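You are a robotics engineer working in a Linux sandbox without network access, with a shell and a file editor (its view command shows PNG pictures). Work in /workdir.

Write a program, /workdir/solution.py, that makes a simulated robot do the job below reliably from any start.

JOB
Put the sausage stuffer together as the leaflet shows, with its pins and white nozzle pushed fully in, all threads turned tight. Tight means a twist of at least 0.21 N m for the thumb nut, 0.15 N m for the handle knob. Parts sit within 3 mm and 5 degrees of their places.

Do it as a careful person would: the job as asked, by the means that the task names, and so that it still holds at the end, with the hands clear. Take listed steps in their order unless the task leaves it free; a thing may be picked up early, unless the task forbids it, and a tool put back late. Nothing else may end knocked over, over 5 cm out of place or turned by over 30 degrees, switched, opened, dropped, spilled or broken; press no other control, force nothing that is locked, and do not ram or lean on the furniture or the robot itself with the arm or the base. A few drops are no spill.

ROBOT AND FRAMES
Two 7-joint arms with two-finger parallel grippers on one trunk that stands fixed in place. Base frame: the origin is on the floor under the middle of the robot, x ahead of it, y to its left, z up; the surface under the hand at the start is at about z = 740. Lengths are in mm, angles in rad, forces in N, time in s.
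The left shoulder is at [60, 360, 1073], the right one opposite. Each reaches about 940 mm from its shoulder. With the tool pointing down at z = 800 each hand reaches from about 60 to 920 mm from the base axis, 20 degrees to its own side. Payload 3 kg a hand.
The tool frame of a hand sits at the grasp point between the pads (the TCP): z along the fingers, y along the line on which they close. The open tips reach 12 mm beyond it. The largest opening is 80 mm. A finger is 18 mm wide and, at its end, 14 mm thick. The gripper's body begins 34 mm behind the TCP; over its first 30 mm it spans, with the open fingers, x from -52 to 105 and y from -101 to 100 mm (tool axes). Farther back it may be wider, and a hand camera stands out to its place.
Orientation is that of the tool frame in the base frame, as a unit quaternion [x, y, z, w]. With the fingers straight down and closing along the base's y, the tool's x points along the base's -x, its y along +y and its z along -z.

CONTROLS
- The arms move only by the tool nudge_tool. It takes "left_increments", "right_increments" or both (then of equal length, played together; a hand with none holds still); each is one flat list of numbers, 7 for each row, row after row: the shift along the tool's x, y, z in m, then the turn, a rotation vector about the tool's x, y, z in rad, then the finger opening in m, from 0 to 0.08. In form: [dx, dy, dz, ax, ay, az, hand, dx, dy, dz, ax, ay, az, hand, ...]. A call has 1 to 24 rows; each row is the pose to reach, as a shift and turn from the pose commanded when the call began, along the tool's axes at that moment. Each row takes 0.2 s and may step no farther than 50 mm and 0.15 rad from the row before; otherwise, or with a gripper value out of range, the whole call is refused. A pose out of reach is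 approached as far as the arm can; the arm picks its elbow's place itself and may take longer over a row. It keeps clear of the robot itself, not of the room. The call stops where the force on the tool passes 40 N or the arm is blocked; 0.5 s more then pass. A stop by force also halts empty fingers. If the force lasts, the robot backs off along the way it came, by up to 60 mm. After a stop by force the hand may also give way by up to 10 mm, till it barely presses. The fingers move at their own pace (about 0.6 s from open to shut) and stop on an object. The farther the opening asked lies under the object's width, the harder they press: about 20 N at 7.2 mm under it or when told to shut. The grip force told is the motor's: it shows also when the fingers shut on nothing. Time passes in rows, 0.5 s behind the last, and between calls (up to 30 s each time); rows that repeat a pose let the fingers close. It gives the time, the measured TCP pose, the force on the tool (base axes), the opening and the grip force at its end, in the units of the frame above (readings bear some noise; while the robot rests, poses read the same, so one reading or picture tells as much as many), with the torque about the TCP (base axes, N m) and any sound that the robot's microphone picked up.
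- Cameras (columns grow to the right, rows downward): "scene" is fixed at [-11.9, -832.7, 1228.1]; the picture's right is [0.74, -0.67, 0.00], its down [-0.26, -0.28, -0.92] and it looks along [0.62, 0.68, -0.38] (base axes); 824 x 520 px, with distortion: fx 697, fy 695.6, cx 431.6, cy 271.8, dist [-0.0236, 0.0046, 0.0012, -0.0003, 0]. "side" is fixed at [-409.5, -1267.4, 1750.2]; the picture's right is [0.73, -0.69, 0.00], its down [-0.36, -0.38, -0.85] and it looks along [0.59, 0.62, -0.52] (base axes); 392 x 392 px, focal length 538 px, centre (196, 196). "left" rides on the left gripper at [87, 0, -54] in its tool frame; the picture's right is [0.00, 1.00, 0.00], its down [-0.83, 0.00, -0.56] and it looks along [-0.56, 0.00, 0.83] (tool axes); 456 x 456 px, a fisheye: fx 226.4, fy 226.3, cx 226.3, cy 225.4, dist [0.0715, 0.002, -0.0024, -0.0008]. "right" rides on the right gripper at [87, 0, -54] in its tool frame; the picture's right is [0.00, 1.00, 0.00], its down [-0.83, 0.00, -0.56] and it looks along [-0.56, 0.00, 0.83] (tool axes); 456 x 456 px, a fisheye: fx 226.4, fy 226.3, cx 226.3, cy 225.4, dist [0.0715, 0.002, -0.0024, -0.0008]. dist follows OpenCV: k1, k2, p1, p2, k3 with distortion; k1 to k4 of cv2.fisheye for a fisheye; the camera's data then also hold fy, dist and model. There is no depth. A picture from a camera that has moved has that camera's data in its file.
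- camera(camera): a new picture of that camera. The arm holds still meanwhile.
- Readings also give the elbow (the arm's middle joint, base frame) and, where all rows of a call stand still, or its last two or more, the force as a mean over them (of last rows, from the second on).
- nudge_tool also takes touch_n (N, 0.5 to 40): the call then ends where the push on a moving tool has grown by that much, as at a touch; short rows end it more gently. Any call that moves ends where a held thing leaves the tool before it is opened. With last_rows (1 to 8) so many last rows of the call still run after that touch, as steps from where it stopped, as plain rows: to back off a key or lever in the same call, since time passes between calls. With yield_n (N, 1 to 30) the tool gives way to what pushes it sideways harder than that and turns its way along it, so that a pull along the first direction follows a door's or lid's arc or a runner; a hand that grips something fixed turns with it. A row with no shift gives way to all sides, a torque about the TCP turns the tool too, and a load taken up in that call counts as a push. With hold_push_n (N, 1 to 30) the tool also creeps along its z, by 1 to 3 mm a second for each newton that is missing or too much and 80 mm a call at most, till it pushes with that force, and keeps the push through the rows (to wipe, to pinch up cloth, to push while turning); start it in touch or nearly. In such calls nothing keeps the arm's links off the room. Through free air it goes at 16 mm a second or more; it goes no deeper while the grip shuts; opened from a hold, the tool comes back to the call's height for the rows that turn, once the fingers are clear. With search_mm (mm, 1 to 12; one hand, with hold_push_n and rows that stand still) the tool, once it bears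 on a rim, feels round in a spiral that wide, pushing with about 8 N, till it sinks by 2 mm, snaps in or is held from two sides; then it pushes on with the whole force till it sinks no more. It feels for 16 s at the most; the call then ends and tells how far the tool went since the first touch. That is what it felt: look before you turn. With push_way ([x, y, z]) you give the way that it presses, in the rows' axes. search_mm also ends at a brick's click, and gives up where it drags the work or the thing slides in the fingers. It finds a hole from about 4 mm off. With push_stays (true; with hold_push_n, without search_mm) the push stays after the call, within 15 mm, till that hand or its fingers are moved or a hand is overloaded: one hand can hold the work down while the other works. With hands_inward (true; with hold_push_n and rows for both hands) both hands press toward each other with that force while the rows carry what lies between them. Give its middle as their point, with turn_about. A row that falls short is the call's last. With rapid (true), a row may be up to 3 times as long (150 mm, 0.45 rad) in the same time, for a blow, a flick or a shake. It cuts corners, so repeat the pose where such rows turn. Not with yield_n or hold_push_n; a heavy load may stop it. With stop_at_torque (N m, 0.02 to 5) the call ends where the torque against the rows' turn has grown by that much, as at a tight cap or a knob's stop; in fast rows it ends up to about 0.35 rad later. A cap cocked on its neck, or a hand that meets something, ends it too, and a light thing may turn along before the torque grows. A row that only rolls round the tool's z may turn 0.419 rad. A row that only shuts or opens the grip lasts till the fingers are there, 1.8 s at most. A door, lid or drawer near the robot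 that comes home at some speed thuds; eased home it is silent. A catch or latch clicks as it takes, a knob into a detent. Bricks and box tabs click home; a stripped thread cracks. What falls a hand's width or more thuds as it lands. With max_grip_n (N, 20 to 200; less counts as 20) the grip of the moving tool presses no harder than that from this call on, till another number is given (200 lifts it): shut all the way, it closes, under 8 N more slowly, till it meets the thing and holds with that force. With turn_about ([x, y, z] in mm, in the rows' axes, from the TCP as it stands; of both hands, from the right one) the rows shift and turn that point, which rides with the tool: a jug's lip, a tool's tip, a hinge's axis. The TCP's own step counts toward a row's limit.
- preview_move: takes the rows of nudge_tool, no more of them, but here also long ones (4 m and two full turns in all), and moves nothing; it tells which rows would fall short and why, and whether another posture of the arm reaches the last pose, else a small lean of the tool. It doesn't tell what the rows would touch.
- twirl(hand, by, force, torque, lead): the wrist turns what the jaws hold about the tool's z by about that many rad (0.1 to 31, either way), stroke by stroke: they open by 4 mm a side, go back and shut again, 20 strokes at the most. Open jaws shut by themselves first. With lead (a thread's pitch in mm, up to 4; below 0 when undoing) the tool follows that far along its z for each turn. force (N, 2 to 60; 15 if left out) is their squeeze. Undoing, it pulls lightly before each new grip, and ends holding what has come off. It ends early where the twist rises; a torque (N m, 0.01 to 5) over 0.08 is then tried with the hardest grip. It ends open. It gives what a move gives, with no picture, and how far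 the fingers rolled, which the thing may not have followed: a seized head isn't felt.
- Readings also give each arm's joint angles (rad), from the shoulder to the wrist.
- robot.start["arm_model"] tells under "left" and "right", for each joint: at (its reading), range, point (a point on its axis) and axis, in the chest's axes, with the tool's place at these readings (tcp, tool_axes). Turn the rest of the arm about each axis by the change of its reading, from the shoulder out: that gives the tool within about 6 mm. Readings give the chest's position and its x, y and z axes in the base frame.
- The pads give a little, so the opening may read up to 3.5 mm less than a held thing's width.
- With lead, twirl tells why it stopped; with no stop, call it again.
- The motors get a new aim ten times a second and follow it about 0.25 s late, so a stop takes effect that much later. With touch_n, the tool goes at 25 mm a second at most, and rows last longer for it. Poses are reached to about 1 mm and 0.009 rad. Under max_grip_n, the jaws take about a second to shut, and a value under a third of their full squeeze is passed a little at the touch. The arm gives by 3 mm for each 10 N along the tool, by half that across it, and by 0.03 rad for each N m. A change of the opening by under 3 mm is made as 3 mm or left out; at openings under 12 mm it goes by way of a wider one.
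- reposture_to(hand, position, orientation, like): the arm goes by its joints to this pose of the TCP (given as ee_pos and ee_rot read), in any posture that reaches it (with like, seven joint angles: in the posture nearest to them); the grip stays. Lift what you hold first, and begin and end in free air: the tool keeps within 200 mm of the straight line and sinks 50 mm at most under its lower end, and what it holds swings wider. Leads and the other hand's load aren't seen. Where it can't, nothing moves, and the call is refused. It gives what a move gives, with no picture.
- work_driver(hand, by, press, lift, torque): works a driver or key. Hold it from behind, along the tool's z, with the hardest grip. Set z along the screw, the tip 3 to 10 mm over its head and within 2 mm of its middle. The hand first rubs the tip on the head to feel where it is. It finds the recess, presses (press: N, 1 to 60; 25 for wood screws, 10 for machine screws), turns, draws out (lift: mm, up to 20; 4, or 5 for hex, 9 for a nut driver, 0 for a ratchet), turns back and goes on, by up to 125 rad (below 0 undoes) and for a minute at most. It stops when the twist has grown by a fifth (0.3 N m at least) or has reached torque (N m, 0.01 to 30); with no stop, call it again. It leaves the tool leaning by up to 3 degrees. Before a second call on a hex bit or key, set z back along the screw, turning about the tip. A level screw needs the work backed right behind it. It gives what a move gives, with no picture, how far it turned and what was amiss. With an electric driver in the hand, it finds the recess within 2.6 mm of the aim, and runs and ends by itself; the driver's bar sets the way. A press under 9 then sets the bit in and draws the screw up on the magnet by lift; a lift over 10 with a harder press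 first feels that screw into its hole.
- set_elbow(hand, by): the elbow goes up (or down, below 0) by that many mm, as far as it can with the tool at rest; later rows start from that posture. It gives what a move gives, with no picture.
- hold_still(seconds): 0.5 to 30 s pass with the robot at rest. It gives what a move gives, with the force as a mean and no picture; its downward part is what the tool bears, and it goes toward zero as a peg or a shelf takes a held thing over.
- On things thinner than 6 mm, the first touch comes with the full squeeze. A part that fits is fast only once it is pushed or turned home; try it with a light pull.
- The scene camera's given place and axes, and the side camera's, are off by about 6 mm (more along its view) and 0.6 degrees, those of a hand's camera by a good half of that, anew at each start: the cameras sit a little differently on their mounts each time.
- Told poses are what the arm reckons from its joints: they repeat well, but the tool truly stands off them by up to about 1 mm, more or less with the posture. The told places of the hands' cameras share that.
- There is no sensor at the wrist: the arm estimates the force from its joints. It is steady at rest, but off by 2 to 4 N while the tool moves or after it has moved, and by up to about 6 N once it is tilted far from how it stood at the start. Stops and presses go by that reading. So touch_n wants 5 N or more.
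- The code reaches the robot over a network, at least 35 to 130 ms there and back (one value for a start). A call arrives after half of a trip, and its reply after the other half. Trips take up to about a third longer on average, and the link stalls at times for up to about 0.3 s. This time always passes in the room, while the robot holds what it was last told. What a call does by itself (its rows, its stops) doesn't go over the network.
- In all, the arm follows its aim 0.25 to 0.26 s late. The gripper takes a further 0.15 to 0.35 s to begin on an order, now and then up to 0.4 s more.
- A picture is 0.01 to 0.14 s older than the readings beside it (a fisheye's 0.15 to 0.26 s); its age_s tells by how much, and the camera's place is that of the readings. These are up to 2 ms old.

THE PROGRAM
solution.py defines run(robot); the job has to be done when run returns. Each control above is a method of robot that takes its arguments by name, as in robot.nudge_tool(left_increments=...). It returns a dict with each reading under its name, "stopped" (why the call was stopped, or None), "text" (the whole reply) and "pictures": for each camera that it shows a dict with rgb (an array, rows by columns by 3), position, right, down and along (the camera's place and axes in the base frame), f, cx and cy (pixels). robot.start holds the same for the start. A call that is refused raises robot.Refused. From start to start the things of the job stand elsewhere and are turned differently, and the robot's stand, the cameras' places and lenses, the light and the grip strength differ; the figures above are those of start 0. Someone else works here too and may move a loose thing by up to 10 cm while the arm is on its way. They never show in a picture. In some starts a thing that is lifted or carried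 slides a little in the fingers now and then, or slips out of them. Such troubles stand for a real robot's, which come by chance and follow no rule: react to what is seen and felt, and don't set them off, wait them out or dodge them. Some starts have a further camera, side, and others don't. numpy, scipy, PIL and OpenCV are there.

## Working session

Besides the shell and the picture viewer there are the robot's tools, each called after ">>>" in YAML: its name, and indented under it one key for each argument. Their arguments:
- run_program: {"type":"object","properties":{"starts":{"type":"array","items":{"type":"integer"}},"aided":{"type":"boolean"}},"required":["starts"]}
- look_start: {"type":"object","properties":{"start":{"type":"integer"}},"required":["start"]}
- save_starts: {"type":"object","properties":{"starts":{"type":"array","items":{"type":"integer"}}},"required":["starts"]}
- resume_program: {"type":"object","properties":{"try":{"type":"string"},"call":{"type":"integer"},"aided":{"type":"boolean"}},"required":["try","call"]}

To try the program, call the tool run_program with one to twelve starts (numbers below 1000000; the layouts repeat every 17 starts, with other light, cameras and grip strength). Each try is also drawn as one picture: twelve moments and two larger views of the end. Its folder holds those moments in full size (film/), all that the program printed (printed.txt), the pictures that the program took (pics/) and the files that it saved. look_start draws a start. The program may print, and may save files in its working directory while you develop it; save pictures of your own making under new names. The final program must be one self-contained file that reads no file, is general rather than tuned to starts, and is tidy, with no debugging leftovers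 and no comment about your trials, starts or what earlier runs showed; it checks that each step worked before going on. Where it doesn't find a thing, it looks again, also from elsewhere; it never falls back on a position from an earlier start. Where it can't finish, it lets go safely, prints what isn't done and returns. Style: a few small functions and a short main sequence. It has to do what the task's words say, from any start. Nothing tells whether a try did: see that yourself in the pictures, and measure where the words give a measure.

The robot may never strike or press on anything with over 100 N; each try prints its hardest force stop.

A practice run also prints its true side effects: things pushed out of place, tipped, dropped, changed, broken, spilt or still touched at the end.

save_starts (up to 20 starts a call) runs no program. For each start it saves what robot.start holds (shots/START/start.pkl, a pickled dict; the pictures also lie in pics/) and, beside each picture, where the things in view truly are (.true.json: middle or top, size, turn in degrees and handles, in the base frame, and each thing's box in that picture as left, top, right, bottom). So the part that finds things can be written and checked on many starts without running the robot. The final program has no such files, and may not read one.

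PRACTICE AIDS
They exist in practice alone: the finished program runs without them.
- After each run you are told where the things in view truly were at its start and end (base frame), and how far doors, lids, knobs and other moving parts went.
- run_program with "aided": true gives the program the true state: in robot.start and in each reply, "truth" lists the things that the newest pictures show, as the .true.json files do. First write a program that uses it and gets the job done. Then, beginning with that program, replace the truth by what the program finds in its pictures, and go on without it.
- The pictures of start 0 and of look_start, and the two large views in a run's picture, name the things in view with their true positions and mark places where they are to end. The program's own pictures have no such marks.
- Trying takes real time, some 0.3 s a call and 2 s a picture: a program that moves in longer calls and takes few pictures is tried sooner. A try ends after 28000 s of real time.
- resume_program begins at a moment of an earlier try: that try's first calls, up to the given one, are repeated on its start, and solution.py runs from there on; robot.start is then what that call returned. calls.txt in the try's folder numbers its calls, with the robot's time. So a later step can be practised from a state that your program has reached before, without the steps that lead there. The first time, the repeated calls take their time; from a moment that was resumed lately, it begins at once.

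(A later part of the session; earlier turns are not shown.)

```bash
cd /workdir; cat src/e_grips* src/f_plan*
```

```text
# ---------------------------------------------------------------- how parts are held and where they go

class Grip:
    """The tool's pose in the part's frame, the part's width there, and how little this grip is liked."""

    def __init__(self, tool, width, cost=0.0):
        self.tool, self.width, self.cost, self.opening = tool, width, cost, min(max(width + 24, 30), 80)


def grips(at, yaws, tilts, width, frame=np.eye(4), cost=0):
    """Grips at a point of a part that stands, or that lies as in frame; the first tilt is the best."""
    return [Grip(inv(frame) @ tool_pose(at, yaw, tilt), width, cost + abs(tilt - tilts[0]) / 8) for yaw in yaws for tilt in tilts]


def turning_grip(kind, rest, along, width, above=0.0, yaw=-90):
    """A flat grip on a part that lies in an unusual rest. Tipping the hand the other way turns the part by a quarter."""
    T = rests(kind)[rest]
    at = apply(T, UP * along) + UP * above
    return [Grip(inv(T) @ tool_pose((*at[:2], max(at[2], TABLE + 16)), yaw, -50), width, 6)]


GRIPS = {
    "yellow nozzle": grips((0, 0, 86), [0], (0, -20, 20), 14.5) + grips((0, 0, 75), [0], (40, -40), 16, cost=4)
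    + turning_grip("yellow nozzle", 1, 75, 16),
    "column": grips((0, 0, 145), [0], (0, 15, -15), 14) + grips((0, 0, 145), [90], (0, 15, -15), 20)
    + turning_grip("column", 1, 143, 20) + turning_grip("column", 2, 143, 14),
    "pin": grips((0, -26, 8.5), [90], (24, 29), 18, LYING),
    "barrel": [g for a in (0, 15, 30) for side in (-1, 1)
               for g in grips(apply(pose(yaw=a * side), (0, -41.5, 101)), [a * side + 90 - 90 * side], (0, 15, -15), 3)],
    "white nozzle": grips((0, -60, 2.5), [90], (0, 10), 20.5, LYING) + grips((0, -46, 3.5), [90], (22,), 21.5, LYING, 2),
    "plunger": grips((0, 0, 188), [0], (0, -20), 14),
    "cover": grips((0, 0, 28), [0], (-50, -46, -54), 30),
    "bar": grips((13, 0, 14.5), [0], (-35, -30), 32) + grips((38, 0, 13.5), [0], (0,), 32),
    "nut": grips((0, 0, 18), [0], (0,), 30),
    "handle": grips((0, 0, 14), [0], (0,), 26),
    "knob": grips((0, 0, 18), [0], (0,), 26.5),
}
# Grips that serve only to move a part on the table or to turn it over.
SPARE_GRIPS = {
    "pin": grips((0, -17, 6), [90, -90], (0,), 18, LYING) + grips((0, -17, 8.5), [90, -90], (-25,), 18, LYING)
    + grips((0, 0, 7.5), [0, 180], (0, 15), 59, LYING, 8) + turning_grip("pin", 1, 14, 18),
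    "white nozzle": grips((0, -50, 2.5), [-90], (0,), 21, LYING),
    "cover": grips((0, 0, 26), [0], (0, -25), 30),
    "bar": grips((0, 0, 14), [0], (0,), 32),
    "nut": grips((0, 0, 18), [0], (-25,), 30) + turning_grip("nut", 1, 17, 30) + turning_grip("nut", 2, 5, 30),
    "knob": grips((0, 0, 18), [0], (-25,), 26.5) + turning_grip("knob", 1, 17, 26.5) + turning_grip("knob", 2, 7, 26.5),
    "handle": grips((0, 0, 16), [0], (-25,), 26),
}

# A part goes onto its host against its own z, over the stroke. Some are let go short of home, to be screwed down or to be pushed
# on by the closed fingers, which end in one of the tip poses.
Seat = collections.namedtuple("Seat", "kind host place stroke short tips torque", defaults=(0, (), 0))
SEATS = [
    Seat("yellow nozzle", None, pose((67.4, 50, 16)), 29),
    *(Seat("column", None, pose((x, 0, 16)), 40) for x in (-88, 88)),
    *(Seat("pin", None, pose((x, -10.2, 40.5)) @ LYING, 32, 7, [tool_pose((x, -53, 44.5), 90, tilt) for tilt in (33, 26)]) for x in (-88, 88)),
    Seat("barrel", None, pose((0, -0.5, 16)), 20),
    Seat("white nozzle", "barrel", pose((0, -47.5, 40.5)) @ LYING, 25, 1.5,
         [tool_pose((0, -y, z), yaw, tilt) for y, z, yaw, tilt in
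          ((176, 41, 90, 30), (171.5, 39, 90, 0), (171.5, 39, -90, 0), (176.5, 39, 0, 0), (176.5, 39, 180, 0))]),
    Seat("plunger", "barrel", pose((0, 0, 20)), 111),
    Seat("cover", "plunger", pose((0, 0, 123)), 117),
    Seat("bar", "plunger", pose((0, 0, 166)), 74),
    *(Seat("nut", "column", pose((x, 0, 178)), 14, 7, torque=0.21) for x in (-88, 88)),
    Seat("handle", "plunger", pose((0, 0, 210)), 30),
    Seat("knob", "plunger", pose((0, 0, 226)), 14, 7, torque=0.15),
]
PITCH = 1.25


# ---------------------------------------------------------------- planning

Hold = collections.namedtuple("Hold", "cost arm grip place tool")
Move = collections.namedtuple("Move", "cost part pick put seat")
Drag = collections.namedtuple("Drag", "cost thing arm tool shift")
Strokes = collections.namedtuple("Strokes", "cost arm tool sweep steady")
MIDDLE = np.array([560, 0, TABLE])


def cheapest(options):
    return min((o for o in options if o and o[0] < np.inf), key=lambda o: o[0], default=None)


def discomfort(bench, arm, poses, opening, ignore=(), limit=np.inf):
    """The cost of going through these poses; infinite where the arm would not reach or would touch something."""
    cost = max(map(arm.effort, poses))
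    for T in poses:
        room = bench.room(arm, T, opening, ignore, 20) if cost < limit else 0
        cost += (40 / room - 2) / len(poses) if room >= 3 else np.inf
    return cost


def lifting(T):
    return [shifted(T, UP * height) for height in (0, 25, 50)]


def holds(bench, part, place, pairs, motion=lifting, leans=(0,)):
    """For each pair of an arm and a grip that can, the easiest way to go through a motion with the part at a place."""
    spins = [place @ pose(yaw=yaw) for yaw in range(0, 360, PERIODS.get(part.kind, 15))]
    for arm, grip in pairs:
        best = Hold(np.inf, arm, grip, None, None)
        options = [(P, P @ grip.tool @ pose(pitch=lean), lean) for P in spins for lean in leans if (P @ grip.tool)[2, 2] < -0.4]
        for P, T, lean in sorted(options, key=lambda option: abs(option[2]) + arm.effort(option[1])):
            cost = abs(lean) + discomfort(bench, arm, motion(T), grip.opening, [part], best.cost - abs(lean))
            best = Hold(cost, arm, grip, P, T) if cost < best.cost else best
        if best.cost < np.inf:
            yield best


def pairs_of(found):
    return {(hold.arm, hold.grip): hold for hold in found}


def pick_holds(bench, part, place=None):
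    pairs = itertools.product(bench.arms, GRIPS[part.kind] + SPARE_GRIPS.get(part.kind, []))
    return holds(bench, part, part.pose if place is None else place, pairs)


def seat_holds(bench, seat):
    place = bench.base.pose @ seat.place

    def motion(T):
        poses = [shifted(T, place[:3, 2] * left) for left in np.linspace(seat.short, seat.stroke + 12, 3)]
        return poses + [poses[0] @ pose(yaw=yaw) for yaw in (30, 60) if seat.torque]

    return holds(bench, Thing(seat.kind, place), place, itertools.product(bench.arms, GRIPS[seat.kind]), motion)


def tip_hold(bench, seat):
    """The arm and the pose for pushing a part home with the fingertips."""
    way, tips = (bench.base.pose @ seat.place)[:3, 2], [bench.base.pose @ T for T in seat.tips]
    return cheapest(Hold(rank + discomfort(bench, arm, [T, shifted(T, 25 * way)], 0, [bench.seated(seat)]), arm, None, None, T)
                    for arm in bench.arms for rank, T in enumerate(tips))


def strokes(bench, seat):
    """How a nut is turned, or the knob while the other hand steadies the handle."""
    base, grip, right, left = bench.base.pose, GRIPS[seat.kind][0], *bench.arms

    def option(arm, yaw, sweep, steady=None):
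        T = base @ seat.place @ pose(UP * 3, yaw) @ grip.tool
        poses = [T @ pose(yaw=yaw) for yaw in np.linspace(0, sweep, 7)]
        cost = 90 / sweep + discomfort(bench, arm, poses, 40, [bench.seated(seat)])
        if steady:
            cost += discomfort(bench, steady[0], [steady[1], steady[1] @ pose(-45 * UP)], 44, bench.all("handle"))
            cost += np.inf if norm(arm.forearm(T)[:, None] - steady[0].forearm(steady[1]), axis=2).min() < 190 else 0
        return Strokes(cost, arm, T, sweep, steady)

    if seat.kind == "nut":
        return cheapest(option(arm, yaw, sweep) for arm in bench.arms for yaw in np.arange(0, 360, 22.5) for sweep in (135, 90))
    return cheapest(option(arm, end + yaw, sweep, (other, base @ pose(yaw=end) @ tool_pose((43, 0, 219), 180, 67)))
                    for arm, other in ((right, left), (left, right)) for end in (0, 180)
                    for yaw, sweep in ((45, 90), (45, 45), (22.5, 45), (0, 45)))


def is_open(bench, seat):
    """Whether the hands can do all that this seat needs."""
    return any(seat_holds(bench, seat)) and (not seat.tips or tip_hold(bench, seat)) and (not seat.torque or strokes(bench, seat))


def stages(bench, base_pose):
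    """Each seat that is still empty, with the bench as it will be at its turn, less the loose parts."""
    base, placed = Thing("base", base_pose), []
    for seat in SEATS:
        if not bench.seated(seat):
            yield seat, bench.with_things([base, *placed, *bench.all("holder"), *bench.all("leaflet")])
        placed.append(Thing(seat.kind, seat.place, base))


def stage_of(bench, part):
    return next(stage for stage in stages(bench, bench.base.pose) if stage[0].kind == part.kind)


def direct(bench, part, seat):
    puts = pairs_of(seat_holds(bench, seat))
    return cheapest(Move(pick.cost + pick.grip.cost + puts[key].cost, part, pick, puts[key], seat)
                    for key, pick in pairs_of(holds(bench, part, part.pose, puts)).items())


def free_spots(bench, part, away):
    """Places on the table that are clear of other things, and well away from some points; the best first."""
    reach = part.model.half.min()
    spots = np.array(list(itertools.product(np.arange(bench.edge + reach + 20, 800, 25), range(-600, 450, 25), [TABLE + 10])))
    gaps = [t.model.distance(apply(inv(t.pose), spots)) - (30 if t.model.half[2] > 40 else 0) for t in bench.things if t is not part]
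    gaps = np.min(gaps + [norm(spots[:, :2] - point[:2], axis=1) - 190 for point in away], 0) - reach
    merit = np.where(gaps > 18, np.minimum(gaps, 90) - 0.1 * norm(spots - MIDDLE, axis=1), -np.inf)
    while merit.max() > -np.inf:
        spot = spots[merit.argmax()]
        merit[norm(spots - spot, axis=1) < 55] = -np.inf
        yield spot * [1, 1, 0]


def gap_round(bench, thing, place, most):
    """How near the thing would come to others at this place."""
    return min(t.model.gap(thing.model, inv(t.pose) @ place, most) for t in bench.things if not t.rides(thing) and t is not thing.on)


def lies_free(bench, part, place):
    return apply(place, part.model.cloud)[:, 0].min() > bench.edge and gap_round(bench, part, place, 18) >= 18


def transfer(bench, part, away=(), held=None):
    """A move of the part to a place on the table from which it can go to its seat, or that is a step towards that."""
    seat, later = stage_of(bench, part)
    goals, ways = pairs_of(seat_holds(later, seat)), rests(part.kind)
    picks = pairs_of([held] if held else sorted(pick_holds(bench, part), key=lambda hold: hold.cost + hold.grip.cost)[:12])
    now = int(np.argmin([abs(T[2, 2] - part.pose[2, 2]) for T in ways]))
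    both = later.with_things(later.things + bench.loose())

    def move_to(place, rank):
        puts = pairs_of(holds(bench, part, place, picks, leans=(0, 13, -13, 26, -26) if held else (0,) if rank == now else (0, 13)))
        move = cheapest(Move(put.cost + put.grip.cost + picks[key].cost, part, picks[key], put, None) for key, put in puts.items())
        onward = (hold.cost + hold.grip.cost + goals[hold.arm, hold.grip].cost for hold in holds(both, part, place, goals))
        return move and move._replace(cost=move.cost + min(onward, default=100 * (1 + rank) + norm(place[:3, 3] - MIDDLE) / 10))

    moves = []
    for spot in itertools.islice(free_spots(bench, part, away), 60 * bool(picks)):
        places = [(shifted(T, spot), rank) for rank, rest in enumerate(ways[:now + 1]) for T in turnings(part.kind, rest, 30)]
        moves.append(cheapest(move_to(place, rank) for place, rank in places if lies_free(bench, part, place)))
        if sum(move.cost < 40 for move in moves if move) >= 3:
            break
    return cheapest(moves)


def drag(bench, thing, contact, shift, tilts=(0,), ignore=()):
    """The easiest way for closed fingers to come down at the contact and to move on by the shift."""
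    def option(arm, T):
        cost = discomfort(bench, arm, lifting(T), 0, ignore)
        return Drag(cost + discomfort(bench, arm, [shifted(T, k * shift) for k in (0.5, 1)], 0, [thing], 50 - cost), thing, arm, T, shift)

    return cheapest(option(arm, tool_pose(contact + UP * abs(tilt) / 10, heading(shift) + yaw, tilt))
                    for arm in bench.arms for yaw in range(0, 360, 15) for tilt in tilts)


def drag_free(bench, part, depth):
    """The first of so many drags that take a low part to where a hand can grip it."""
    later, others = stage_of(bench, part)[1], [t for t in bench.things if t is not part]
    middle, is_low = apply(part.pose, part.model.middle), apply(part.pose, part.model.cloud)[:, 2].max() < TABLE + 45

    def option(way, length):
        places = [shifted(part.pose, k * length * way) for k in (0.3, 0.6, 0.8, 1)]
        if min(gap_round(bench, part, P, 6) for P in places) >= 6 and (depth > 1 or all(any(pick_holds(later, part, P)) for P in places[2:])):
            behind = next(k for k in range(200) if part.model.distance(apply(inv(part.pose), [middle - k * way]))[0] > 28)
            move = drag(bench, part, [*(middle - behind * way)[:2], TABLE + 15], (length + 15) * way, (0, 15, 28, -16, -28))
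            moved = Thing(part.kind, places[-1])
            return move and (depth == 1 or drag_free(bench.with_things(others + [moved]), moved, depth - 1)) and move

    for length in (35, 55, 80, 110, 145) if part.on is None and is_low else ():
        move = cheapest(option(pose(yaw=heading(part.pose[:, 0]) + yaw)[:3, 0], length) for yaw in range(0, 360, 18))
        if move:
            return move


def in_the_way(bench, point, possible):
    """The loose part near a point that keeps something from being possible."""
    near = sorted(bench.loose(), key=lambda t: t.model.distance(apply(inv(t.pose), [point + UP * 60]))[0])[:6]
    for count in range(len(near)):
        for blocker in near[count:]:
            if possible(bench.with_things([t for t in bench.things if t is not blocker and t not in near[:count]])):
                return blocker


def put_aside(bench, part, away, depth=3):
    """A move that takes the part away from these points, or that makes it possible to pick it."""
    if part and depth:
        return transfer(bench, part, away) or put_aside(
            bench, in_the_way(bench, part.pose[:3, 3], lambda fewer: part in fewer.things and any(pick_holds(fewer, part))),
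            [*away, part.pose[:3, 3]], depth - 1) or drag_free(bench, part, 1) or drag_free(bench, part, 2)


def base_move(bench):
    """If some seat is out of reach: a move that clears the base's way, or the drag by its ring to a better place."""
    base = bench.base
    fixed = bench.with_things([t for t in bench.things if t not in bench.loose()])
    for shift in sorted(map(np.array, itertools.product(range(-270, 91, 30), range(-210, 211, 30), [0])), key=norm):
        path = [shifted(base.pose, k * shift) for k in np.linspace(0.25, 1, 4)]
        if shift.any() and (path[-1][0, 3] < bench.edge + 75 or min(gap_round(fixed, base, P, 12) for P in path) < 12):
            continue
        if all(is_open(later, seat) for seat, later in stages(bench, path[-1])):
            if not shift.any():
                return None
            contact = base.pose[:3, 3] + 24 * unit(shift) + UP * 29.5
            blocker = next((t for t in bench.loose() if min(t.model.gap(base.model, inv(t.pose) @ P, 20) for P in path) < 20), None)
            blocker = blocker or not drag(bench, base, contact, shift, ignore=[base]) and in_the_way(
                bench, contact, lambda fewer: drag(fewer, base, contact, shift, ignore=[base]))
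            move = put_aside(bench, blocker, [P[:3, 3] for P in path]) or not blocker and drag(bench, base, contact, shift + 7 * unit(shift), ignore=[base])
            if move:
                return move


def early_move(bench):
    """A move that rescues a part which the growing stuffer would hem in."""
    for part in bench.loose():
        if not any(pick_holds(stage_of(bench, part)[1], part)):
            move = put_aside(bench, part, [bench.base.pose[:3, 3]])
            if move:
                return move


def seat_move(bench, seat):
    """The move that fills the seat, or one that prepares for that."""
    parts, middle = [t for t in bench.loose() if t.kind == seat.kind], bench.base.pose[:3, 3]
    if not is_open(bench, seat):
        place = (bench.base.pose @ seat.place)[:3, 3]
        return put_aside(bench, in_the_way(bench, place, lambda fewer: is_open(fewer, seat)), [middle, place])
    return (cheapest(direct(bench, part, seat) for part in parts) or cheapest(transfer(bench, part) for part in parts)
            or cheapest(put_aside(bench, part, [middle]) for part in parts))


def next_move(bench, seat):
    move = base_move(bench) or early_move(bench) or seat_move(bench, seat)
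    if not move:
        raise Trouble("no way to bring the %s to its place" % seat.kind)
    return move
```

```bash
cd /workdir; cat src/g_survey* src/h_work* src/i_main*
```

```text
# ---------------------------------------------------------------- keeping track of the things

LOOKOUTS = {"right": [(520, -500), (520, -190), (760, -190), (740, -480)], "left": [(520, 330), (520, 50), (740, 60), (760, 330)]}
DETOURS = [pose(), pose((-80, 80, 0), 50), pose((40, -100, 0), -50)]
# How far off things may be: the base from near by, a part in its socket, a part that was just let go, and parts in the hand.
NEAR, PLAY, LET_GO = (4, 4, 0.7, 0.08, 0.08, 2), (1, 1, 0, 0, 0, 1), (1.5, 1.5, 3, 1, 1, 2)
HELD = {None: (2, 0.7, 2, 0.5, 2, 0.3), "barrel": (3, 0.7, 2, 1, 2, 5), **dict.fromkeys(("pin", "nut", "knob"), (1, 0.5, 1, 0.1, 0.2, 0.1))}
CLOSING_IN = (8, 5, 3, 2, 1.5, 1.2)


def shows(views, thing, things):
    """Whether the thing is to be seen where it is thought to be."""
    share, count = agreement(views, thing, things)
    return count > 15 and (share > 0.5 if thing.kind == "column" else share > 0.4 and colouring(views, thing, things)[0] > 0.15)


def tour(bench, detour):
    """Pictures from high above the whole table."""
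    views = []
    for arm in bench.arms:
        bench.turn_to(arm, 80)
        for spot in LOOKOUTS[arm.side]:
            arm.move(arm.within_reach(pose((*spot, TABLE + 335)) @ detour @ tool_pose((0, 0, 0), 0, -10)), step=40)
            views.append(bench.look(arm))
        if not arm.mount.any():
            find_pads(views[-4:])
            fit(views[-4:], {}, [], (4, 2.5, 1.5), [arm])
    return views


def search(bench, thing, views, lost, thorough):
    """Looks for a lost thing all over the table, in its usual rest or in any."""
    known, before = [t for t in bench.things if not any(t.rides(other) for other in lost if other is not thing)], (thing.place, thing.on)
    find(thing, views, known, rests(thing.kind)[:None if thorough else 1])
    turn_right(views, thing, known)
    if thing is bench.base:
        fit(views, {thing: FLAT}, known, (4, 2.5, 1.5, 1.2), bench.arms)
    if shows(views, thing, known):
        return True
    thing.place, thing.on = before
    return False


def survey(bench):
    """Finds out where everything is, and looks again from elsewhere while something is missing."""
    views, lost = [], [t for t in bench.things if t.on is None or t is bench.handled]
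    for detour in DETOURS:
        views += tour(bench, detour)
        for thing in lost:
            fit(views, {thing: PLAY if thing.on else FLAT}, bench.things)
        lost = [t for t in lost if not shows(views, t, bench.things)]
        for thing in list(lost):
            if search(bench, thing, views, lost, thing is bench.handled or len(views) > 8):
                lost.remove(thing)
        if not lost:
            fit(views, {t: FLAT for t in bench.things if t.on is None and t.kind != "leaflet"}, bench.things, (2, 1.5, 1.2), bench.arms)
            bench.edge = bench.edge or min(apply(t.pose, t.model.cloud)[:, 0].min() for t in bench.things)
            return
    raise Trouble("cannot find the " + ", ".join(t.kind for t in lost))


def check_neighbours(bench, view):
    for thing in bench.things:
        if thing.on is None and thing.kind in GRIPS and norm((thing.pose - view.tool)[:2, 3]) < 200:
            colour, in_sight = colouring([view], thing, bench.things)
            if in_sight > 0.8 and colour < 0.08 and agreement([view], thing, bench.things, 3)[0] < 0.5:
                raise Trouble("the %s is no longer where it was" % thing.kind)


def turn_right(views, thing, things):
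    """Tells the front from the back of a thing whose ends are much alike."""
    if thing.on is None and thing.kind in LOOKALIKES:
        try_places(thing, [thing.place @ T for T in LOOKALIKES[thing.kind]], views, things, 1.5)
        fit(views, {thing: FLAT}, things)


def locate(bench, view, thing, from_above):
    """Takes a closer measure of a thing that stands on the table or on the holder."""
    fit([view], {thing.on or thing: FLAT}, bench.things, CLOSING_IN)
    if thing.on:
        fit([view], {thing: PLAY}, bench.things, (2, 1.5, 1.2))
    if from_above:
        turn_right([view], thing, bench.things)
    if not shows([view], thing, bench.things):
        raise Trouble("the %s is no longer where it was" % thing.kind)
    check_neighbours(bench, view)


def locate_held(bench, view, part):
    """Finds out how the part sits in the fingers, where it may have slid or swung."""
    def fitted(place):
        part.place = place
        fit([view], {part: HELD.get(part.kind, HELD[None])}, bench.things, CLOSING_IN[1:])
        return agreement([view], part, bench.things)[0]

    share = fitted(part.gripped)
    drops = [pose(-view.tool[2, :3] * [depth, 0, depth]) for depth in range(-3, 30)]
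    swings = [pose((x, 0, z), pitch=turn) for x, z, turn in itertools.product(range(-9, 10, 3), range(-3, 19, 3), range(-24, 25, 4))]
    for slides, within, margin in ((drops, 1.5, 0.06), (swings if share < 0.5 else [], 3, 0.15)):
        before = part.place
        try_places(part, [before] + [T @ before for T in slides], [view], bench.things, within)
        if part.place is not before and fitted(part.place) > share + margin:
            share, part.gripped = agreement([view], part, bench.things)[0], part.place
        else:
            part.place = before
    if part.on.width < 5 and not shows([view], part, bench.things):
        raise Trouble("the %s is not in the hand" % part.kind)


def locate_stuffer(bench, view, loose, reaches=CLOSING_IN):
    """Takes a closer measure of the base together with some parts on it or in the hand."""
    base = bench.base
    base.place = pose((*base.place[:2, 3], TABLE), heading(base.place[:, 0]))
    fit([view], {base: NEAR, **loose}, bench.things, reaches)
    shares, counts = np.array([agreement([view], t, bench.things) for t in bench.things if t.rides(base)]).T
    if shares @ counts < 0.35 * counts.sum():
        raise Trouble("the base is no longer where it was")


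def misplacement(bench, view, part):
    """How far a part on the base is seen to be off its ideal place, along its own axes."""
    locate_stuffer(bench, view, {part: LET_GO}, CLOSING_IN[1:])
    if agreement([view], part, bench.things)[0] < 0.35:
        raise Trouble("the %s is not in its place" % part.kind)
    off = untwist(inv(part.ideal) @ part.place)
    part.place = part.ideal @ twist(off * [1, 1, 1, 0, 0, 1])
    return off[:3]


# ---------------------------------------------------------------- handling the parts

PECKS = [(0, 0), (0, 0), *(pose(yaw=yaw)[:2, 0] * radius for radius in (0.9, 1.8) for yaw in (0, 180, 90, 270, 45, 225, 135, 315))]


def take(bench, part, hold):
    """Picks a part up. Returns False if the closer look calls for another plan."""
    arm, grip = hold.arm, hold.grip
    bench.turn_to(arm, grip.opening)
    bench.handled = part
    part.put(hold.place, part.on)
    goal = hold.tool
    for from_above in (True, False):
        locate(bench, bench.look_from_above(arm, goal, 150) if from_above else bench.look_from(arm, lifting(goal)[-1]), part, from_above)
        goal = part.pose @ grip.tool
        if min(bench.room(arm, T, grip.opening, [part]) for T in lifting(goal)) < 0 or arm.strain(goal) > 1.03:
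            return False
    arm.move(shifted(goal, 30 * UP))
    if arm.feel(goal, UP, 8) > 3:
        raise Trouble("the fingers came down on something at the " + part.kind)
    arm.jaws(0)
    if abs(arm.width - grip.width) > 4:
        raise Trouble("the fingers missed the " + part.kind)
    part.gripped = pose((inv(arm.pose) @ goal)[:3, 3] * [1, 0, 1]) @ inv(grip.tool)
    part.place, part.on = part.gripped, arm
    arm.move(shifted(arm.pose, 50 * UP), step=12)
    return True


def put_down(bench, part, hold):
    arm, lean = hold.arm, inv(hold.place @ hold.grip.tool) @ hold.tool

    def tool_for(height):
        return shifted(hold.place, height * UP) @ inv(part.place) @ lean

    view = bench.look_from(arm, tool_for(50))
    locate_held(bench, view, part)
    check_neighbours(bench, view)
    arm.move(tool_for(20))
    if arm.feel(tool_for(-2), UP, 6) > 12:
        raise Trouble("the %s came down on something" % part.kind)
    part.put(hold.place)
    arm.jaws(hold.grip.opening)
    arm.move(shifted(arm.pose, 50 * UP))


def host_of(bench, seat):
    hosts = [t for t in bench.all(seat.host) if t.on is bench.base]
    return {t: PLAY for t in sorted(hosts, key=lambda t: norm((t.place - seat.place)[:2, 3]))[:1]}


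def seat_frame(bench, seat, share=1.0):
    """The base's pose, corrected by a share of how far the seat's host is off."""
    offs = [untwist(host.place @ inv(host.ideal)) * [1, 1, 0, 0, 0, 1] for host in host_of(bench, seat)]
    return bench.base.pose @ twist(share * sum(offs, np.zeros(6)))


def line_up(bench, part, seat):
    """Brings the part before its seat, with looks that show both."""
    arm = part.on

    def tool_for(left):
        return seat_frame(bench, seat) @ part.ideal @ pose(left * UP) @ inv(part.place)

    view = bench.look_from_above(arm, tool_for(seat.stroke + 12), 60)
    for left in (12, 5):
        locate_held(bench, view, part)
        locate_stuffer(bench, view, host_of(bench, seat))
        if bench.room(arm, tool_for(seat.short), 0, [part]) < -2 or arm.strain(tool_for(seat.short)) > 1.05:
            raise Trouble("the %s has slid too far in the fingers" % part.kind)
        view = bench.look_from(arm, tool_for(seat.stroke + left))
    locate_held(bench, view, part)
    locate_stuffer(bench, view, host_of(bench, seat), CLOSING_IN[2:])


def push_in(bench, part, seat):
    """Slides the part into its seat. Where it sticks: another look, and tries round about."""
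    arm, left = part.on, seat.stroke + 2
    for count, aside in enumerate(PECKS):
        target = seat_frame(bench, seat, 0.5 if seat.kind == "bar" else 1) @ part.ideal
        arm.settle(target @ pose((*aside, left + 3)) @ inv(part.place), 0.25)
        left = seat.short - 3 + arm.feel(target @ pose((*aside, seat.short - 3)) @ inv(part.place), target[:3, 2])
        if left > seat.short + 2.5 and count % 4 == 0:
            view = bench.look(arm)
            locate_held(bench, view, part)
            locate_stuffer(bench, view, host_of(bench, seat), CLOSING_IN[2:])
            left = (inv(target) @ part.pose)[2, 3]
        if left <= seat.short + 2.5:
            return
        arm.move(shifted(arm.pose, 3 * target[:3, 2]))
    arm.move(shifted(arm.pose, (seat.stroke + 10 - left) * target[:3, 2]))
    raise Trouble("the %s does not go in" % part.kind)


def install(bench, part, hold, seat):
    arm, part.ideal = hold.arm, inv(bench.base.pose) @ hold.place
    line_up(bench, part, seat)
    push_in(bench, part, seat)
    way, place = (bench.base.pose @ seat.place)[:3, 2], inv(bench.base.pose) @ part.pose
    if seat.torque:
        arm.move(arm.pose @ pose(UP * PITCH / 6, 60))
    part.place, part.on = part.ideal @ pose((inv(part.ideal) @ place)[:3, 3]), bench.base
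    arm.jaws(hold.grip.opening)
    arm.move(shifted(arm.pose, 35 * way if seat.kind == "pin" else 45 * UP))
    off = misplacement(bench, bench.look(arm), part)
    if off[2] > seat.short + 4:
        raise Trouble("the %s is not in its place" % part.kind)


def push_home(bench, seat):
    """Pushes a pin or the nozzle in with the closed fingers, unless it is seen to be home."""
    part, hold = bench.seated(seat), tip_hold(bench, seat)
    if not hold:
        raise Trouble("no hand gets at the " + seat.kind)
    arm, tip = hold.arm, inv(bench.base.pose) @ hold.tool
    bench.turn_to(arm, 50)
    for _ in range(3):
        way = (bench.base.pose @ seat.place)[:3, 2]
        arm.opening = 50
        misplacement(bench, bench.look_from(arm, shifted(bench.base.pose @ tip, 25 * way + 25 * UP)), part)
        if (inv(seat_frame(bench, seat) @ part.ideal) @ part.pose)[2, 3] < 0.8:
            return
        arm.jaws(0)
        arm.move(shifted(seat_frame(bench, seat) @ tip, 25 * way))
        left = arm.feel(shifted(seat_frame(bench, seat) @ tip, -1.5 * way), way, 6)
        arm.move(shifted(arm.pose, 15 * way))
        part.place = part.ideal @ pose(UP * max(left - 3, 0))
    raise Trouble("the %s does not go home" % seat.kind)


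def holds_twist(arm, start, sweep, torque):
    """Grips again where the twirl stopped and turns on in small steps. Tells whether the twist came up to the torque."""
    angle = (heading((inv(start) @ arm.pose)[:, 0]) + 10) % 45 - 10
    arm.move(start @ pose(yaw=angle))
    idle = arm.torque()
    arm.jaws(0)
    steps, felt = np.arange(angle + 5, sweep + 12, 5), []
    for angle in steps:
        arm.move(start @ pose(yaw=angle))
        if felt and felt[-1] > torque:
            break
        felt.append(idle - arm.torque())
    arm.jaws(40)
    return max(felt) > torque


def tighten(bench, seat):
    """Screws a nut or the knob down, stroke by stroke, and proves that it is tight."""
    part, plan = bench.seated(seat), strokes(bench, seat)
    if not plan:
        raise Trouble("no hand gets at the " + seat.kind)
    arm, planned = plan.arm, inv(bench.base.pose)
    bench.turn_to(arm, 44)
    locate_stuffer(bench, bench.look_from(arm, shifted(plan.tool, 45 * UP)), host_of(bench, seat))
    start = seat_frame(bench, seat) @ planned @ plan.tool
    if plan.steady:
        steady(bench, plan.steady[0], seat_frame(bench, seat) @ planned @ plan.steady[1])
    arm.feel(start, UP, 8)
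    for _ in range(int(10 * 360 / plan.sweep)):
        reply = arm.read(bench.robot.twirl(hand=arm.side, by=np.radians(plan.sweep), force=60, torque=seat.torque, lead=PITCH))
        arm.opening = 40
        if "twist" in (reply["stopped"] or "") and holds_twist(arm, start, plan.sweep, seat.torque + 0.1):
            break
        arm.move(start)
    else:
        raise Trouble("the %s does not get tight" % seat.kind)
    arm.move(shifted(arm.pose, 45 * UP))
    if plan.steady:
        plan.steady[0].jaws(44)
        plan.steady[0].move(plan.steady[0].pose @ pose(-45 * UP))
    part.place = part.ideal
    if misplacement(bench, bench.look(arm), part)[2] > 3:
        raise Trouble("the %s is tight before it is down" % seat.kind)


def steady(bench, arm, goal):
    """Takes hold of the handle, so that the plunger does not turn with the knob."""
    arm.opening = 44
    bench.travel(arm, goal @ pose(-45 * UP))
    if arm.feel(goal, -goal[:3, 2], 8) > 4:
        raise Trouble("the fingers did not get round the handle")
    arm.jaws(0)


def shove(bench, move):
    """Drags a thing over the table with the closed fingers."""
    arm, thing, planned = move.arm, move.thing, inv(move.thing.pose)
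    bench.turn_to(arm, 50)
    locate(bench, bench.look_from_above(arm, move.tool, 150), thing, True)
    goal = shifted(move.tool, (thing.pose @ planned @ move.tool - move.tool)[:3, 3] * [1, 1, 0])
    arm.jaws(0)
    bench.travel(arm, shifted(goal, 50 * UP))
    if arm.feel(goal, UP, 8) > 4:
        raise Trouble("the fingers came down on something at the " + thing.kind)
    arm.move(shifted(goal, move.shift), step=10)
    arm.move(shifted(arm.pose, -5 * unit(move.shift)))
    arm.move(shifted(arm.pose, 50 * UP))
    thing.put(shifted(thing.pose, move.shift - (7 if thing is bench.base else 15) * unit(move.shift)))
    survey(bench)


def let_go(bench):
    """Puts down what a hand still holds, and parks the arms."""
    for arm in bench.arms:
        for part in bench.load(arm):
            arm.jaws(0)
            if arm.width > 5 or shows([bench.look(arm)], part, bench.things):
                grip = Grip(inv(part.place), arm.width)
                move = transfer(bench, part, held=Hold(0, arm, grip, None, None))
                if not move:
                    raise Trouble("no place to put the %s down" % part.kind)
                put_down(bench, part, move.put)
            else:
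                part.put(pose())
        if arm.opening == 0 and arm.width > 5:
            arm.jaws(min(arm.width + 15, 80))
        if arm.pose[2, 3] < TABLE + 300:
            arm.follow(arm.pose @ pose(-40 * UP), step=20)
    for arm in bench.arms:
        bench.park(arm)


# ---------------------------------------------------------------- the job

def fill(bench, seat):
    """Does one step of the leaflet, with whatever has to be moved for it first."""
    for _ in range(12):
        if bench.seated(seat):
            break
        move = next_move(bench, seat)
        if isinstance(move, Drag):
            shove(bench, move)
        elif take(bench, move.part, move.pick):
            install(bench, move.part, move.put, seat) if move.seat else put_down(bench, move.part, move.put)
    else:
        raise Trouble("no way to bring the %s to its place" % seat.kind)
    if seat.short > 5:
        (tighten if seat.torque else push_home)(bench, seat)


def run(robot):
    bench, undone = Bench(robot), list(SEATS)
    for _ in range(12):
        try:
            let_go(bench)
            survey(bench)
            while undone:
                fill(bench, undone[0])
                undone.pop(0)
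            for seat in SEATS:
                if seat.tips:
                    push_home(bench, seat)
            let_go(bench)
            return print("The stuffer is put together.")
        except (Trouble, robot.Refused) as trouble:
            print("Setback:", trouble)
    try:
        let_go(bench)
    except (Trouble, robot.Refused) as trouble:
        print("Setback:", trouble)
    print("Not done:", ", ".join(seat.kind for seat in undone) or "the last check of the pins and the nozzle")
```

```bash
cd /workdir; cat build.py devtail.py dev.py lg.sh; cat sim.py; ls runs | tail -20
```

```text
# python build.py            -> final solution.py
# python build.py dev [X=..] -> with the development wrapper; e.g. STOP=3 RESUME='"path"' EXP=file
import glob,sys
s=''.join(open(f).read() for f in sorted(glob.glob('/workdir/src/[a-z]_*.py')))
if len(sys.argv)>1:
    s+='\n'+''.join(a+'\n' for a in sys.argv[2:] if not a.startswith('EXP='))+open('/workdir/devtail.py').read()+''.join(open(a[4:]).read() for a in sys.argv[2:] if a.startswith('EXP='))
compile(s,'solution.py','exec'); open('/workdir/solution.py','w').write(s); print(len(s.split('\n')),'lines')
# development wrapper: logs, overlays, resume
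import pickle,time,traceback,os
exec(open('/workdir/layouts.py').read())
exec('def overlay'+open('/workdir/dev.py').read().split('def overlay')[1].split("exec(open")[0])
np.set_printoptions(precision=1,suppress=True,linewidth=250,floatmode='fixed')
LOG=open('log.txt','w'); ST={'n':0,'truth':[],'t0':time.time(),'clock':0}
def log(*a): print(ST['n'],*a,file=LOG,flush=True)
def xyz(T): return np.r_[T[:3,3],np.degrees(untwist(T)[3:])]
class Counting:
    def __init__(s,r): s.r=r; s.start=r.start; s.Refused=r.Refused
    def __getattr__(s,k):
        f=getattr(s.r,k)
        def g(**kw):
            r=f(**kw); ST['n']+=1; ST['clock']=r.get('clock',ST['clock'])
            if r.get('truth'): ST['truth']=r['truth']
            L=[l for l in r['text'].split('\n') if l and not any(l.startswith(p) for p in('left_','right_','chest','clock','truth'))]
            t=' | '.join(L)
            if k=='twirl':
                if r['stopped']: log('   twirl',r['stopped'][:90])
            elif (r.get('stopped') and 'as much as was asked' not in t) or any(w in t for w in('sound','heard','short','reach','thud')): log('   !!',k,t[:260])
            return r
        return g
def true_err(t):
    c=apply(t.pose,t.model.middle); o=[u for u in ST['truth'] if NAMES.get(u['name'])==t.kind]
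    if not o: return ''
    u=min(o,key=lambda u:norm(c-u['centre'])); return 'true-est %s yaw %s tilt %s'%(np.round(u['centre']-c),u['yaw'],u['tilt'])
def snap(b,v,show,name): cv2.imwrite(f"o{ST['n']:04d}_{name.replace(' ','_')}.jpg",overlay(v,show,b.things,size=640,full=True))
def q(b,V,t): a=agreement(V,t,b.things); return 'agr %.2f/%d col %.2f'%(*a,colouring(V,t,b.things)[0])
def wrap_(name,after=None,before=None):
    f=globals()[name]
    def g(*a,**k):
        x=before(*a,**k) if before else None; r=None
        try: r=f(*a,**k); return r
        finally:
            if after:
                try: after(x,r,*a,**k)
                except Exception as e: log('   (log error)',name,repr(e))
    globals()[name]=g
def _nm(x,m,b,seat):
    if isinstance(m,Drag): log('PLAN drag',m.thing.kind,m.arm.side,m.shift[:2],'cost %.0f'%m.cost)
    elif m: log('PLAN',m.part.kind,'SEAT' if m.seat else 'to %s'%m.put.place[:2,3].round(),m.pick.arm.side,'from',m.part.pose[:2,3].round(),'grip',(GRIPS[m.part.kind]+SPARE_GRIPS.get(m.part.kind,[])).index(m.pick.grip),'cost %.0f'%m.cost,'t %.0f/%.0f'%(ST['clock'],time.time()-ST['t0']))
wrap_('next_move',_nm)
wrap_('locate',lambda p,r,b,v,t,hi:(log('  locate',t.kind,xyz(inv(p)@t.pose)[[0,1,2,5]],q(b,[v],t),true_err(t)),snap(b,v,[u for u in b.things if u.rides(t)],'loc'+t.kind)),lambda b,v,t,hi:(save(b,v,'l'),t.pose)[1])
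wrap_('locate_held',lambda p,r,b,v,t:(log('  held'+(' SLID %s'%xyz(t.gripped@inv(p)) if t.gripped is not p else ''),xyz(t.place@inv(t.gripped)),q(b,[v],t),true_err(t)),snap(b,v,[t],'held'+t.kind)),lambda b,v,t:(setattr(t,'place',t.gripped),save(b,v,'h'),t.gripped)[2])
def _ls(p,r,b,v,loose,reaches=None):
    G=[t for t in b.things if t.rides(b.base)]; s,c=np.array([agreement([v],t,b.things) for t in G]).T
    log('  stuffer',xyz(inv(p)@b.base.pose)[[0,1,2,5]],'agr %.2f/%d'%(s@c/max(c.sum(),1),c.sum()),*['%s %s %s'%(t.kind,xyz(inv(t.ideal)@t.place),q(b,[v],t)) for t in loose])
    snap(b,v,G+b.load(v.arm),'stuffer')
wrap_('locate_stuffer',_ls,lambda b,*a:b.base.pose)
def rel_truth(b,kinds):
    B=[u for u in ST['truth'] if u['name']=='stuffer base']
    if not B: return
    P=pose((*B[0]['centre'][:2],740),B[0]['yaw'])@pose((0,4,0))
    log('  TRUE',*['%s %s y%d t%d z%s;'%(NAMES[u['name']],apply(inv(P),u['centre']),wrap(u['yaw']-B[0]['yaw']),u['tilt'],u['foot_top_z'][0]-740) for u in ST['truth'] if NAMES.get(u['name']) in kinds and norm(apply(inv(P),u['centre'])[:2])<135])
wrap_('misplacement',lambda x,r,b,v,t:rel_truth(b,{t.kind,'barrel'} if t.kind in('white nozzle','plunger') else {t.kind}),lambda b,v,t:save(b,v,'m'))
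def _survey(x,r,b):
    log('SURVEY done t %.0f/%.0f'%(ST['clock'],time.time()-ST['t0']),*[np.r_[a.mount[:3],np.degrees(a.mount[3:])] for a in b.arms])
    pickle.dump([dict(side=v.arm.side,tool=v.tool,opening=v.opening,pic=v.lens,tag='survey') for v in ST['tour']],open(f"views{ST['n']}.pkl",'wb')); save(b)
def _tour(x,r,b,d): ST['tour']=ST['tour']+r
wrap_('tour',_tour)
wrap_('survey',_survey,lambda b:ST.update(tour=[]))
wrap_('search',lambda p,r,b,t,V,lost,th:(not r or th or b.edge) and log('  search',t.kind,r,xyz(t.pose),q(b,V,t)))
wrap_('take',lambda x,r,b,t,h:log('  take',r,'width',h.arm.width))
wrap_('holds_twist',lambda x,r,*a:log('  twist',r,ST['tq']),lambda *a:ST.update(tq=[]))
_tq=Arm.torque
def tq(s): r=_tq(s); ST['tq'].append(round(float(r),2)); return r
Arm.torque=tq
_feel=Arm.feel
def feel(s,goal,way,force=7):
    r=_feel(s,goal,way,force); log('  feel left %.1f'%r,'touch' if s.reply['stopped'] else 'free','F',s.force); return r
Arm.feel=feel
_unw=Arm.unwind
def unw(s): log('  unwind',s.side); _unw(s)
Arm.unwind=unw
def save(b,v=None,name='s'):
    idx=lambda o: None if o is None else (o.side if isinstance(o,Arm) else b.things.index(o))
    pickle.dump(dict(**({'view':dict(side=v.arm.side,tool=v.tool,opening=v.opening,pic=v.lens),'truth':ST['truth']} if v else {}),n=ST['n'],k=ST.get('k',0),edge=b.edge,model=b.robot.start['arm_model'],things=[(t.kind,t.place,idx(t.on),t.ideal) for t in b.things],arms=[(a.mount,a.opening) for a in b.arms]),open(f"{name}{ST['n']}.pkl",'wb'))
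def restore(b,s):
    b.things=[Thing(k,p) for k,p,_,_ in s['things']]; b.edge=s['edge']
    for t,(_,_,o,i) in zip(b.things,s['things']): t.ideal=i; t.on=None if o is None else (b.things[o] if isinstance(o,int) else b.arms[o=='left'])
    for a,(m,o) in zip(b.arms,s['arms']): a.mount,a.opening=m,o
_fill=fill
def fill(b,seat):
    k=[s is seat for s in SEATS].index(True)
    if k<ST.get('skip',0): return
    ST['k']=k; log('STEP',k,seat.kind); save(b)
    if k>=globals().get('STOP',99): raise SystemExit
    _fill(b,seat)
_print=print
def print(*a,**k):
    _print(*a,**k)
    if 'file' not in k:
        log('>>>',*a); ST['sb']=ST.get('sb',0)+1
        if ST['sb']>globals().get('MAXSB',4): raise SystemExit
_run=run
def run(robot):
    global let_go,survey
    R=Counting(robot)
    if globals().get('RESUME'):
        s=pickle.load(open(RESUME,'rb')); ST['n']=s['n']; ST['skip']=s['k']; R.start.setdefault('arm_model',s['model'])
        init=Bench.__init__
        def new(b,r): init(b,r); restore(b,s)
        Bench.__init__=new; lg,sv=let_go,survey
        def first(b): global let_go,survey; let_go,survey=lg,sv
        let_go,survey=(lambda b:None),first
    try: globals().get('experiment',_run)(R)
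    except SystemExit: log('EXIT')
    except Exception: log(traceback.format_exc()); _print('CRASH',traceback.format_exc()[-300:])
    log('END t %.0f/%.0f'%(ST['clock'],time.time()-ST['t0']))
import glob,os
for _f in sorted(glob.glob('/workdir/src/[a-z]_*.py')): exec(compile(open(_f).read(),_f,'exec'))
import pickle
from tools import montage
class FakeArm:
    def __init__(s,side): s.side=side; s.mount=np.zeros(6)
def load_views(f):
    D=pickle.load(open(f,'rb')); A={k:FakeArm(k) for k in('left','right')}; V=[]
    for d in D:
        a=A[d['side']]; a.pose=np.eye(4); a.pose[:3,:3]=d['R']; a.pose[:3,3]=d['p']; a.width=d.get('open',80); V.append(View(a,d['pic']))
    return D,A,V
def overlay(v,show,things=None,size=500,gain=1.3,full=False,pad=10):
    things=show if things is None else things
    px=[v.project(apply(t.pose,visible_outline(v,t,things)[0])) for t in show]
    px=np.vstack(px+[np.zeros((0,2))])
    if full or len(px)==0: lo,hi=np.zeros(2),np.full(2,456.)
    else: lo=px.min(0)-pad; hi=px.max(0)+pad
    s=size/(hi-lo).max()
    M=np.array([[s,0,-lo[0]*s],[0,s,-lo[1]*s]])
    im=cv2.warpAffine(v.rgb,M,tuple(((hi-lo)*s).astype(int)),flags=cv2.INTER_CUBIC)
    im=(255*np.clip(im/255,0,1)**(1/gain)).astype(np.uint8)[...,::-1].copy()
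    for q in (px-lo)*s: cv2.circle(im,(int(q[0]*4),int(q[1]*4)),3,(255,255,0),-1,cv2.LINE_AA,2)
    return im[::-1,::-1].copy()
exec(open('/workdir/layouts.py').read())
np.set_printoptions(precision=2,suppress=True,linewidth=200)
def load_run(k,run='037'):
    D=pickle.load(open(f'/workdir/runs/{run}_start{k}/views.pkl','rb')); A={s:FakeArm(s) for s in('left','right')}; V=[]
    for d in D:
        a=A[d['side']]; a.pose=d['tool']; a.width=d['opening']; V.append(View(a,d['pic'])); V[-1].tag=d['tag']
    return A,V,things_from(truth_list(k))
def xyz(T): return np.r_[T[:3,3],np.degrees(untwist(T)[3:])]
def load_cal(k):
    A,V,T=load_run(k); m,TT=pickle.load(open(f'/workdir/v/m{k}.pkl','rb'))
    for s in A: A[s].mount=m[s]
    return A,V,[Thing(*t) for t in TT]
def topview(b,title='',s=0.5):
    im=np.full((int(850*s),int(1250*s),3),255,np.uint8)
    px=lambda p:(int((500-p[1])*s),int((1150-p[0])*s))
    for x in range(300,1151,100): cv2.line(im,px((x,500)),px((x,-750)),(230,230,230)); cv2.putText(im,str(x),px((x,500)),0,.3,(0,0,0))
    for y in range(-700,501,100): cv2.line(im,px((300,y)),px((1150,y)),(230,230,230)); cv2.putText(im,str(y),px((305,y)),0,.3,(0,0,0))
    for t in b.things:
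        for _,sh in t.model.solids:
            P=apply(t.pose@sh.frame,sh.edges(None,7)[0]); cv2.polylines(im,[cv2.convexHull(np.array([px(p) for p in P],np.int32))],True,(0,0,200) if t.kind in('base','leaflet','holder') else (150,0,0),1)
        if not t.on: cv2.putText(im,t.kind[:4],px(t.pose[:3,3]+[-12,10,0]),0,.35,(0,100,0))
    cv2.putText(im,title,(40,15),0,.5,(0,0,0)); return im
class FR: pass
def load_state(f):
    s=pickle.load(open(f,'rb')); r=FR(); r.start=pickle.load(open('/workdir/shots/0/start.pkl','rb')); b=Bench(r)
    b.things=[Thing(k,p) for k,p,_,_ in s['things']]; b.edge=s['edge']
    for t,(_,_,o,i) in zip(b.things,s['things']): t.ideal=i; t.on=None if o is None else (b.things[o] if isinstance(o,int) else b.arms[o=='left'])
    for a,(m,o) in zip(b.arms,s['arms']): a.mount,a.opening=m,o
    if 'view' in s:
        d=s['view']; a=b.arms[d['side']=='left']; a.pose,a.width=d['tool'],d['opening']; b.view=View(a,d['pic'])
    return b
def view_at(b,run,call,width):
    d=glob.glob(f'/workdir/runs/{run}_*')[0]; calls=[l.split() for l in open(d+'/calls.txt')]
    n=sum(c[3]=='camera' for c in calls[:call]); f=[f for f in sorted(glob.glob(d+'/pics/*.png'),key=lambda f:int(f.split('/')[-1].split('_')[0])) if '/000_' not in f][n-1]
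    pic=json.load(open(f[:-3]+'json')); pic['rgb']=cv2.imread(f)[...,::-1]; a=b.arms['left' in f]; a.width=width
    D=[x for x in pickle.load(open(sorted(glob.glob(d+'/views*.pkl'))[0],'rb')) if x['side']==a.side][0]; a.pose=D['tool']; K=inv(View(a,D['pic']).told)@D['tool']
    a.pose=View(a,pic).told@K; return View(a,pic)
#!/bin/bash
# lg.sh [run] [from call] : compact log
d=$(ls -d /workdir/runs/${1:-*}_* | tail -1); echo $d; awk -v n=${2:-0} '$1+0>=n || $1!~/^[0-9]/' $d/log.txt | grep -v "^[0-9]*   stuffer.*[0-9]/[0-9]*$" | sed 's/  */ /g; s/\[ /[/g; s/\.0\([] ]\)/\1/g; s/true-est/e/; s/ yaw [-0-9]*//; s/tilt /t/; s/agr //g' | cut -c1-${3:-170}
exec(open('/workdir/dev.py').read())
import time,sys
class FR: pass
def bench_for(k):
    r=FR(); r.start=pickle.load(open(f'/workdir/shots/{k%17}/start.pkl','rb'))
    f=sorted(glob.glob(f'/workdir/runs/*_start{k%17+17}/truth.pkl'))[0]
    b=Bench(r); b.things=things_from(pickle.load(open(f,'rb'))['truth'])
    b.things.sort(key=lambda t:t.kind!='base'); b.edge=min(apply(t.pose,t.model.cloud)[:,0].min() for t in b.things); return b

if __name__=='__main__':
  for k in map(int,sys.argv[1:]):
    b=bench_for(k); t0=time.time()
    s=f'{k} base {b.base.pose[:2,3].round()} {heading(b.base.pose[:,0]):.0f}: '
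    try:
      for seat in SEATS:
        for n in range(12):
            m=next_move(b,seat)
            if isinstance(m,Drag):
                s+='DRAG %s %s '%(m.thing.kind,m.shift[:2].round()); m.thing.put(shifted(m.thing.pose,m.shift-unit(m.shift)*(7 if m.thing is b.base else 15))); continue
            s+='%s%s:%s%.0f '%('' if m.seat else '>',m.part.kind[:4],m.pick.arm.side[0],m.cost)
            m.part.put(m.put.place,b.base if m.seat else None)
            if m.seat: break
        else: raise Trouble('loop')
        if seat.torque: q=strokes(b,seat); s+='(%s%d) '%(q.arm.side[0],q.sweep)
    except Trouble as e: s+='TROUBLE %s %s'%(seat.kind,e)
    print(s,'%.0fs'%(time.time()-t0),flush=True)
031_start16
032_start16
033_start16
034_start16
035_start16
036_start16
037_start17
037_start18
037_start19
037_start20
037_start21
037_start22
037_start23
037_start24
037_start25
038_start16
039_start16
040_start16
041_start16
042_start16
```

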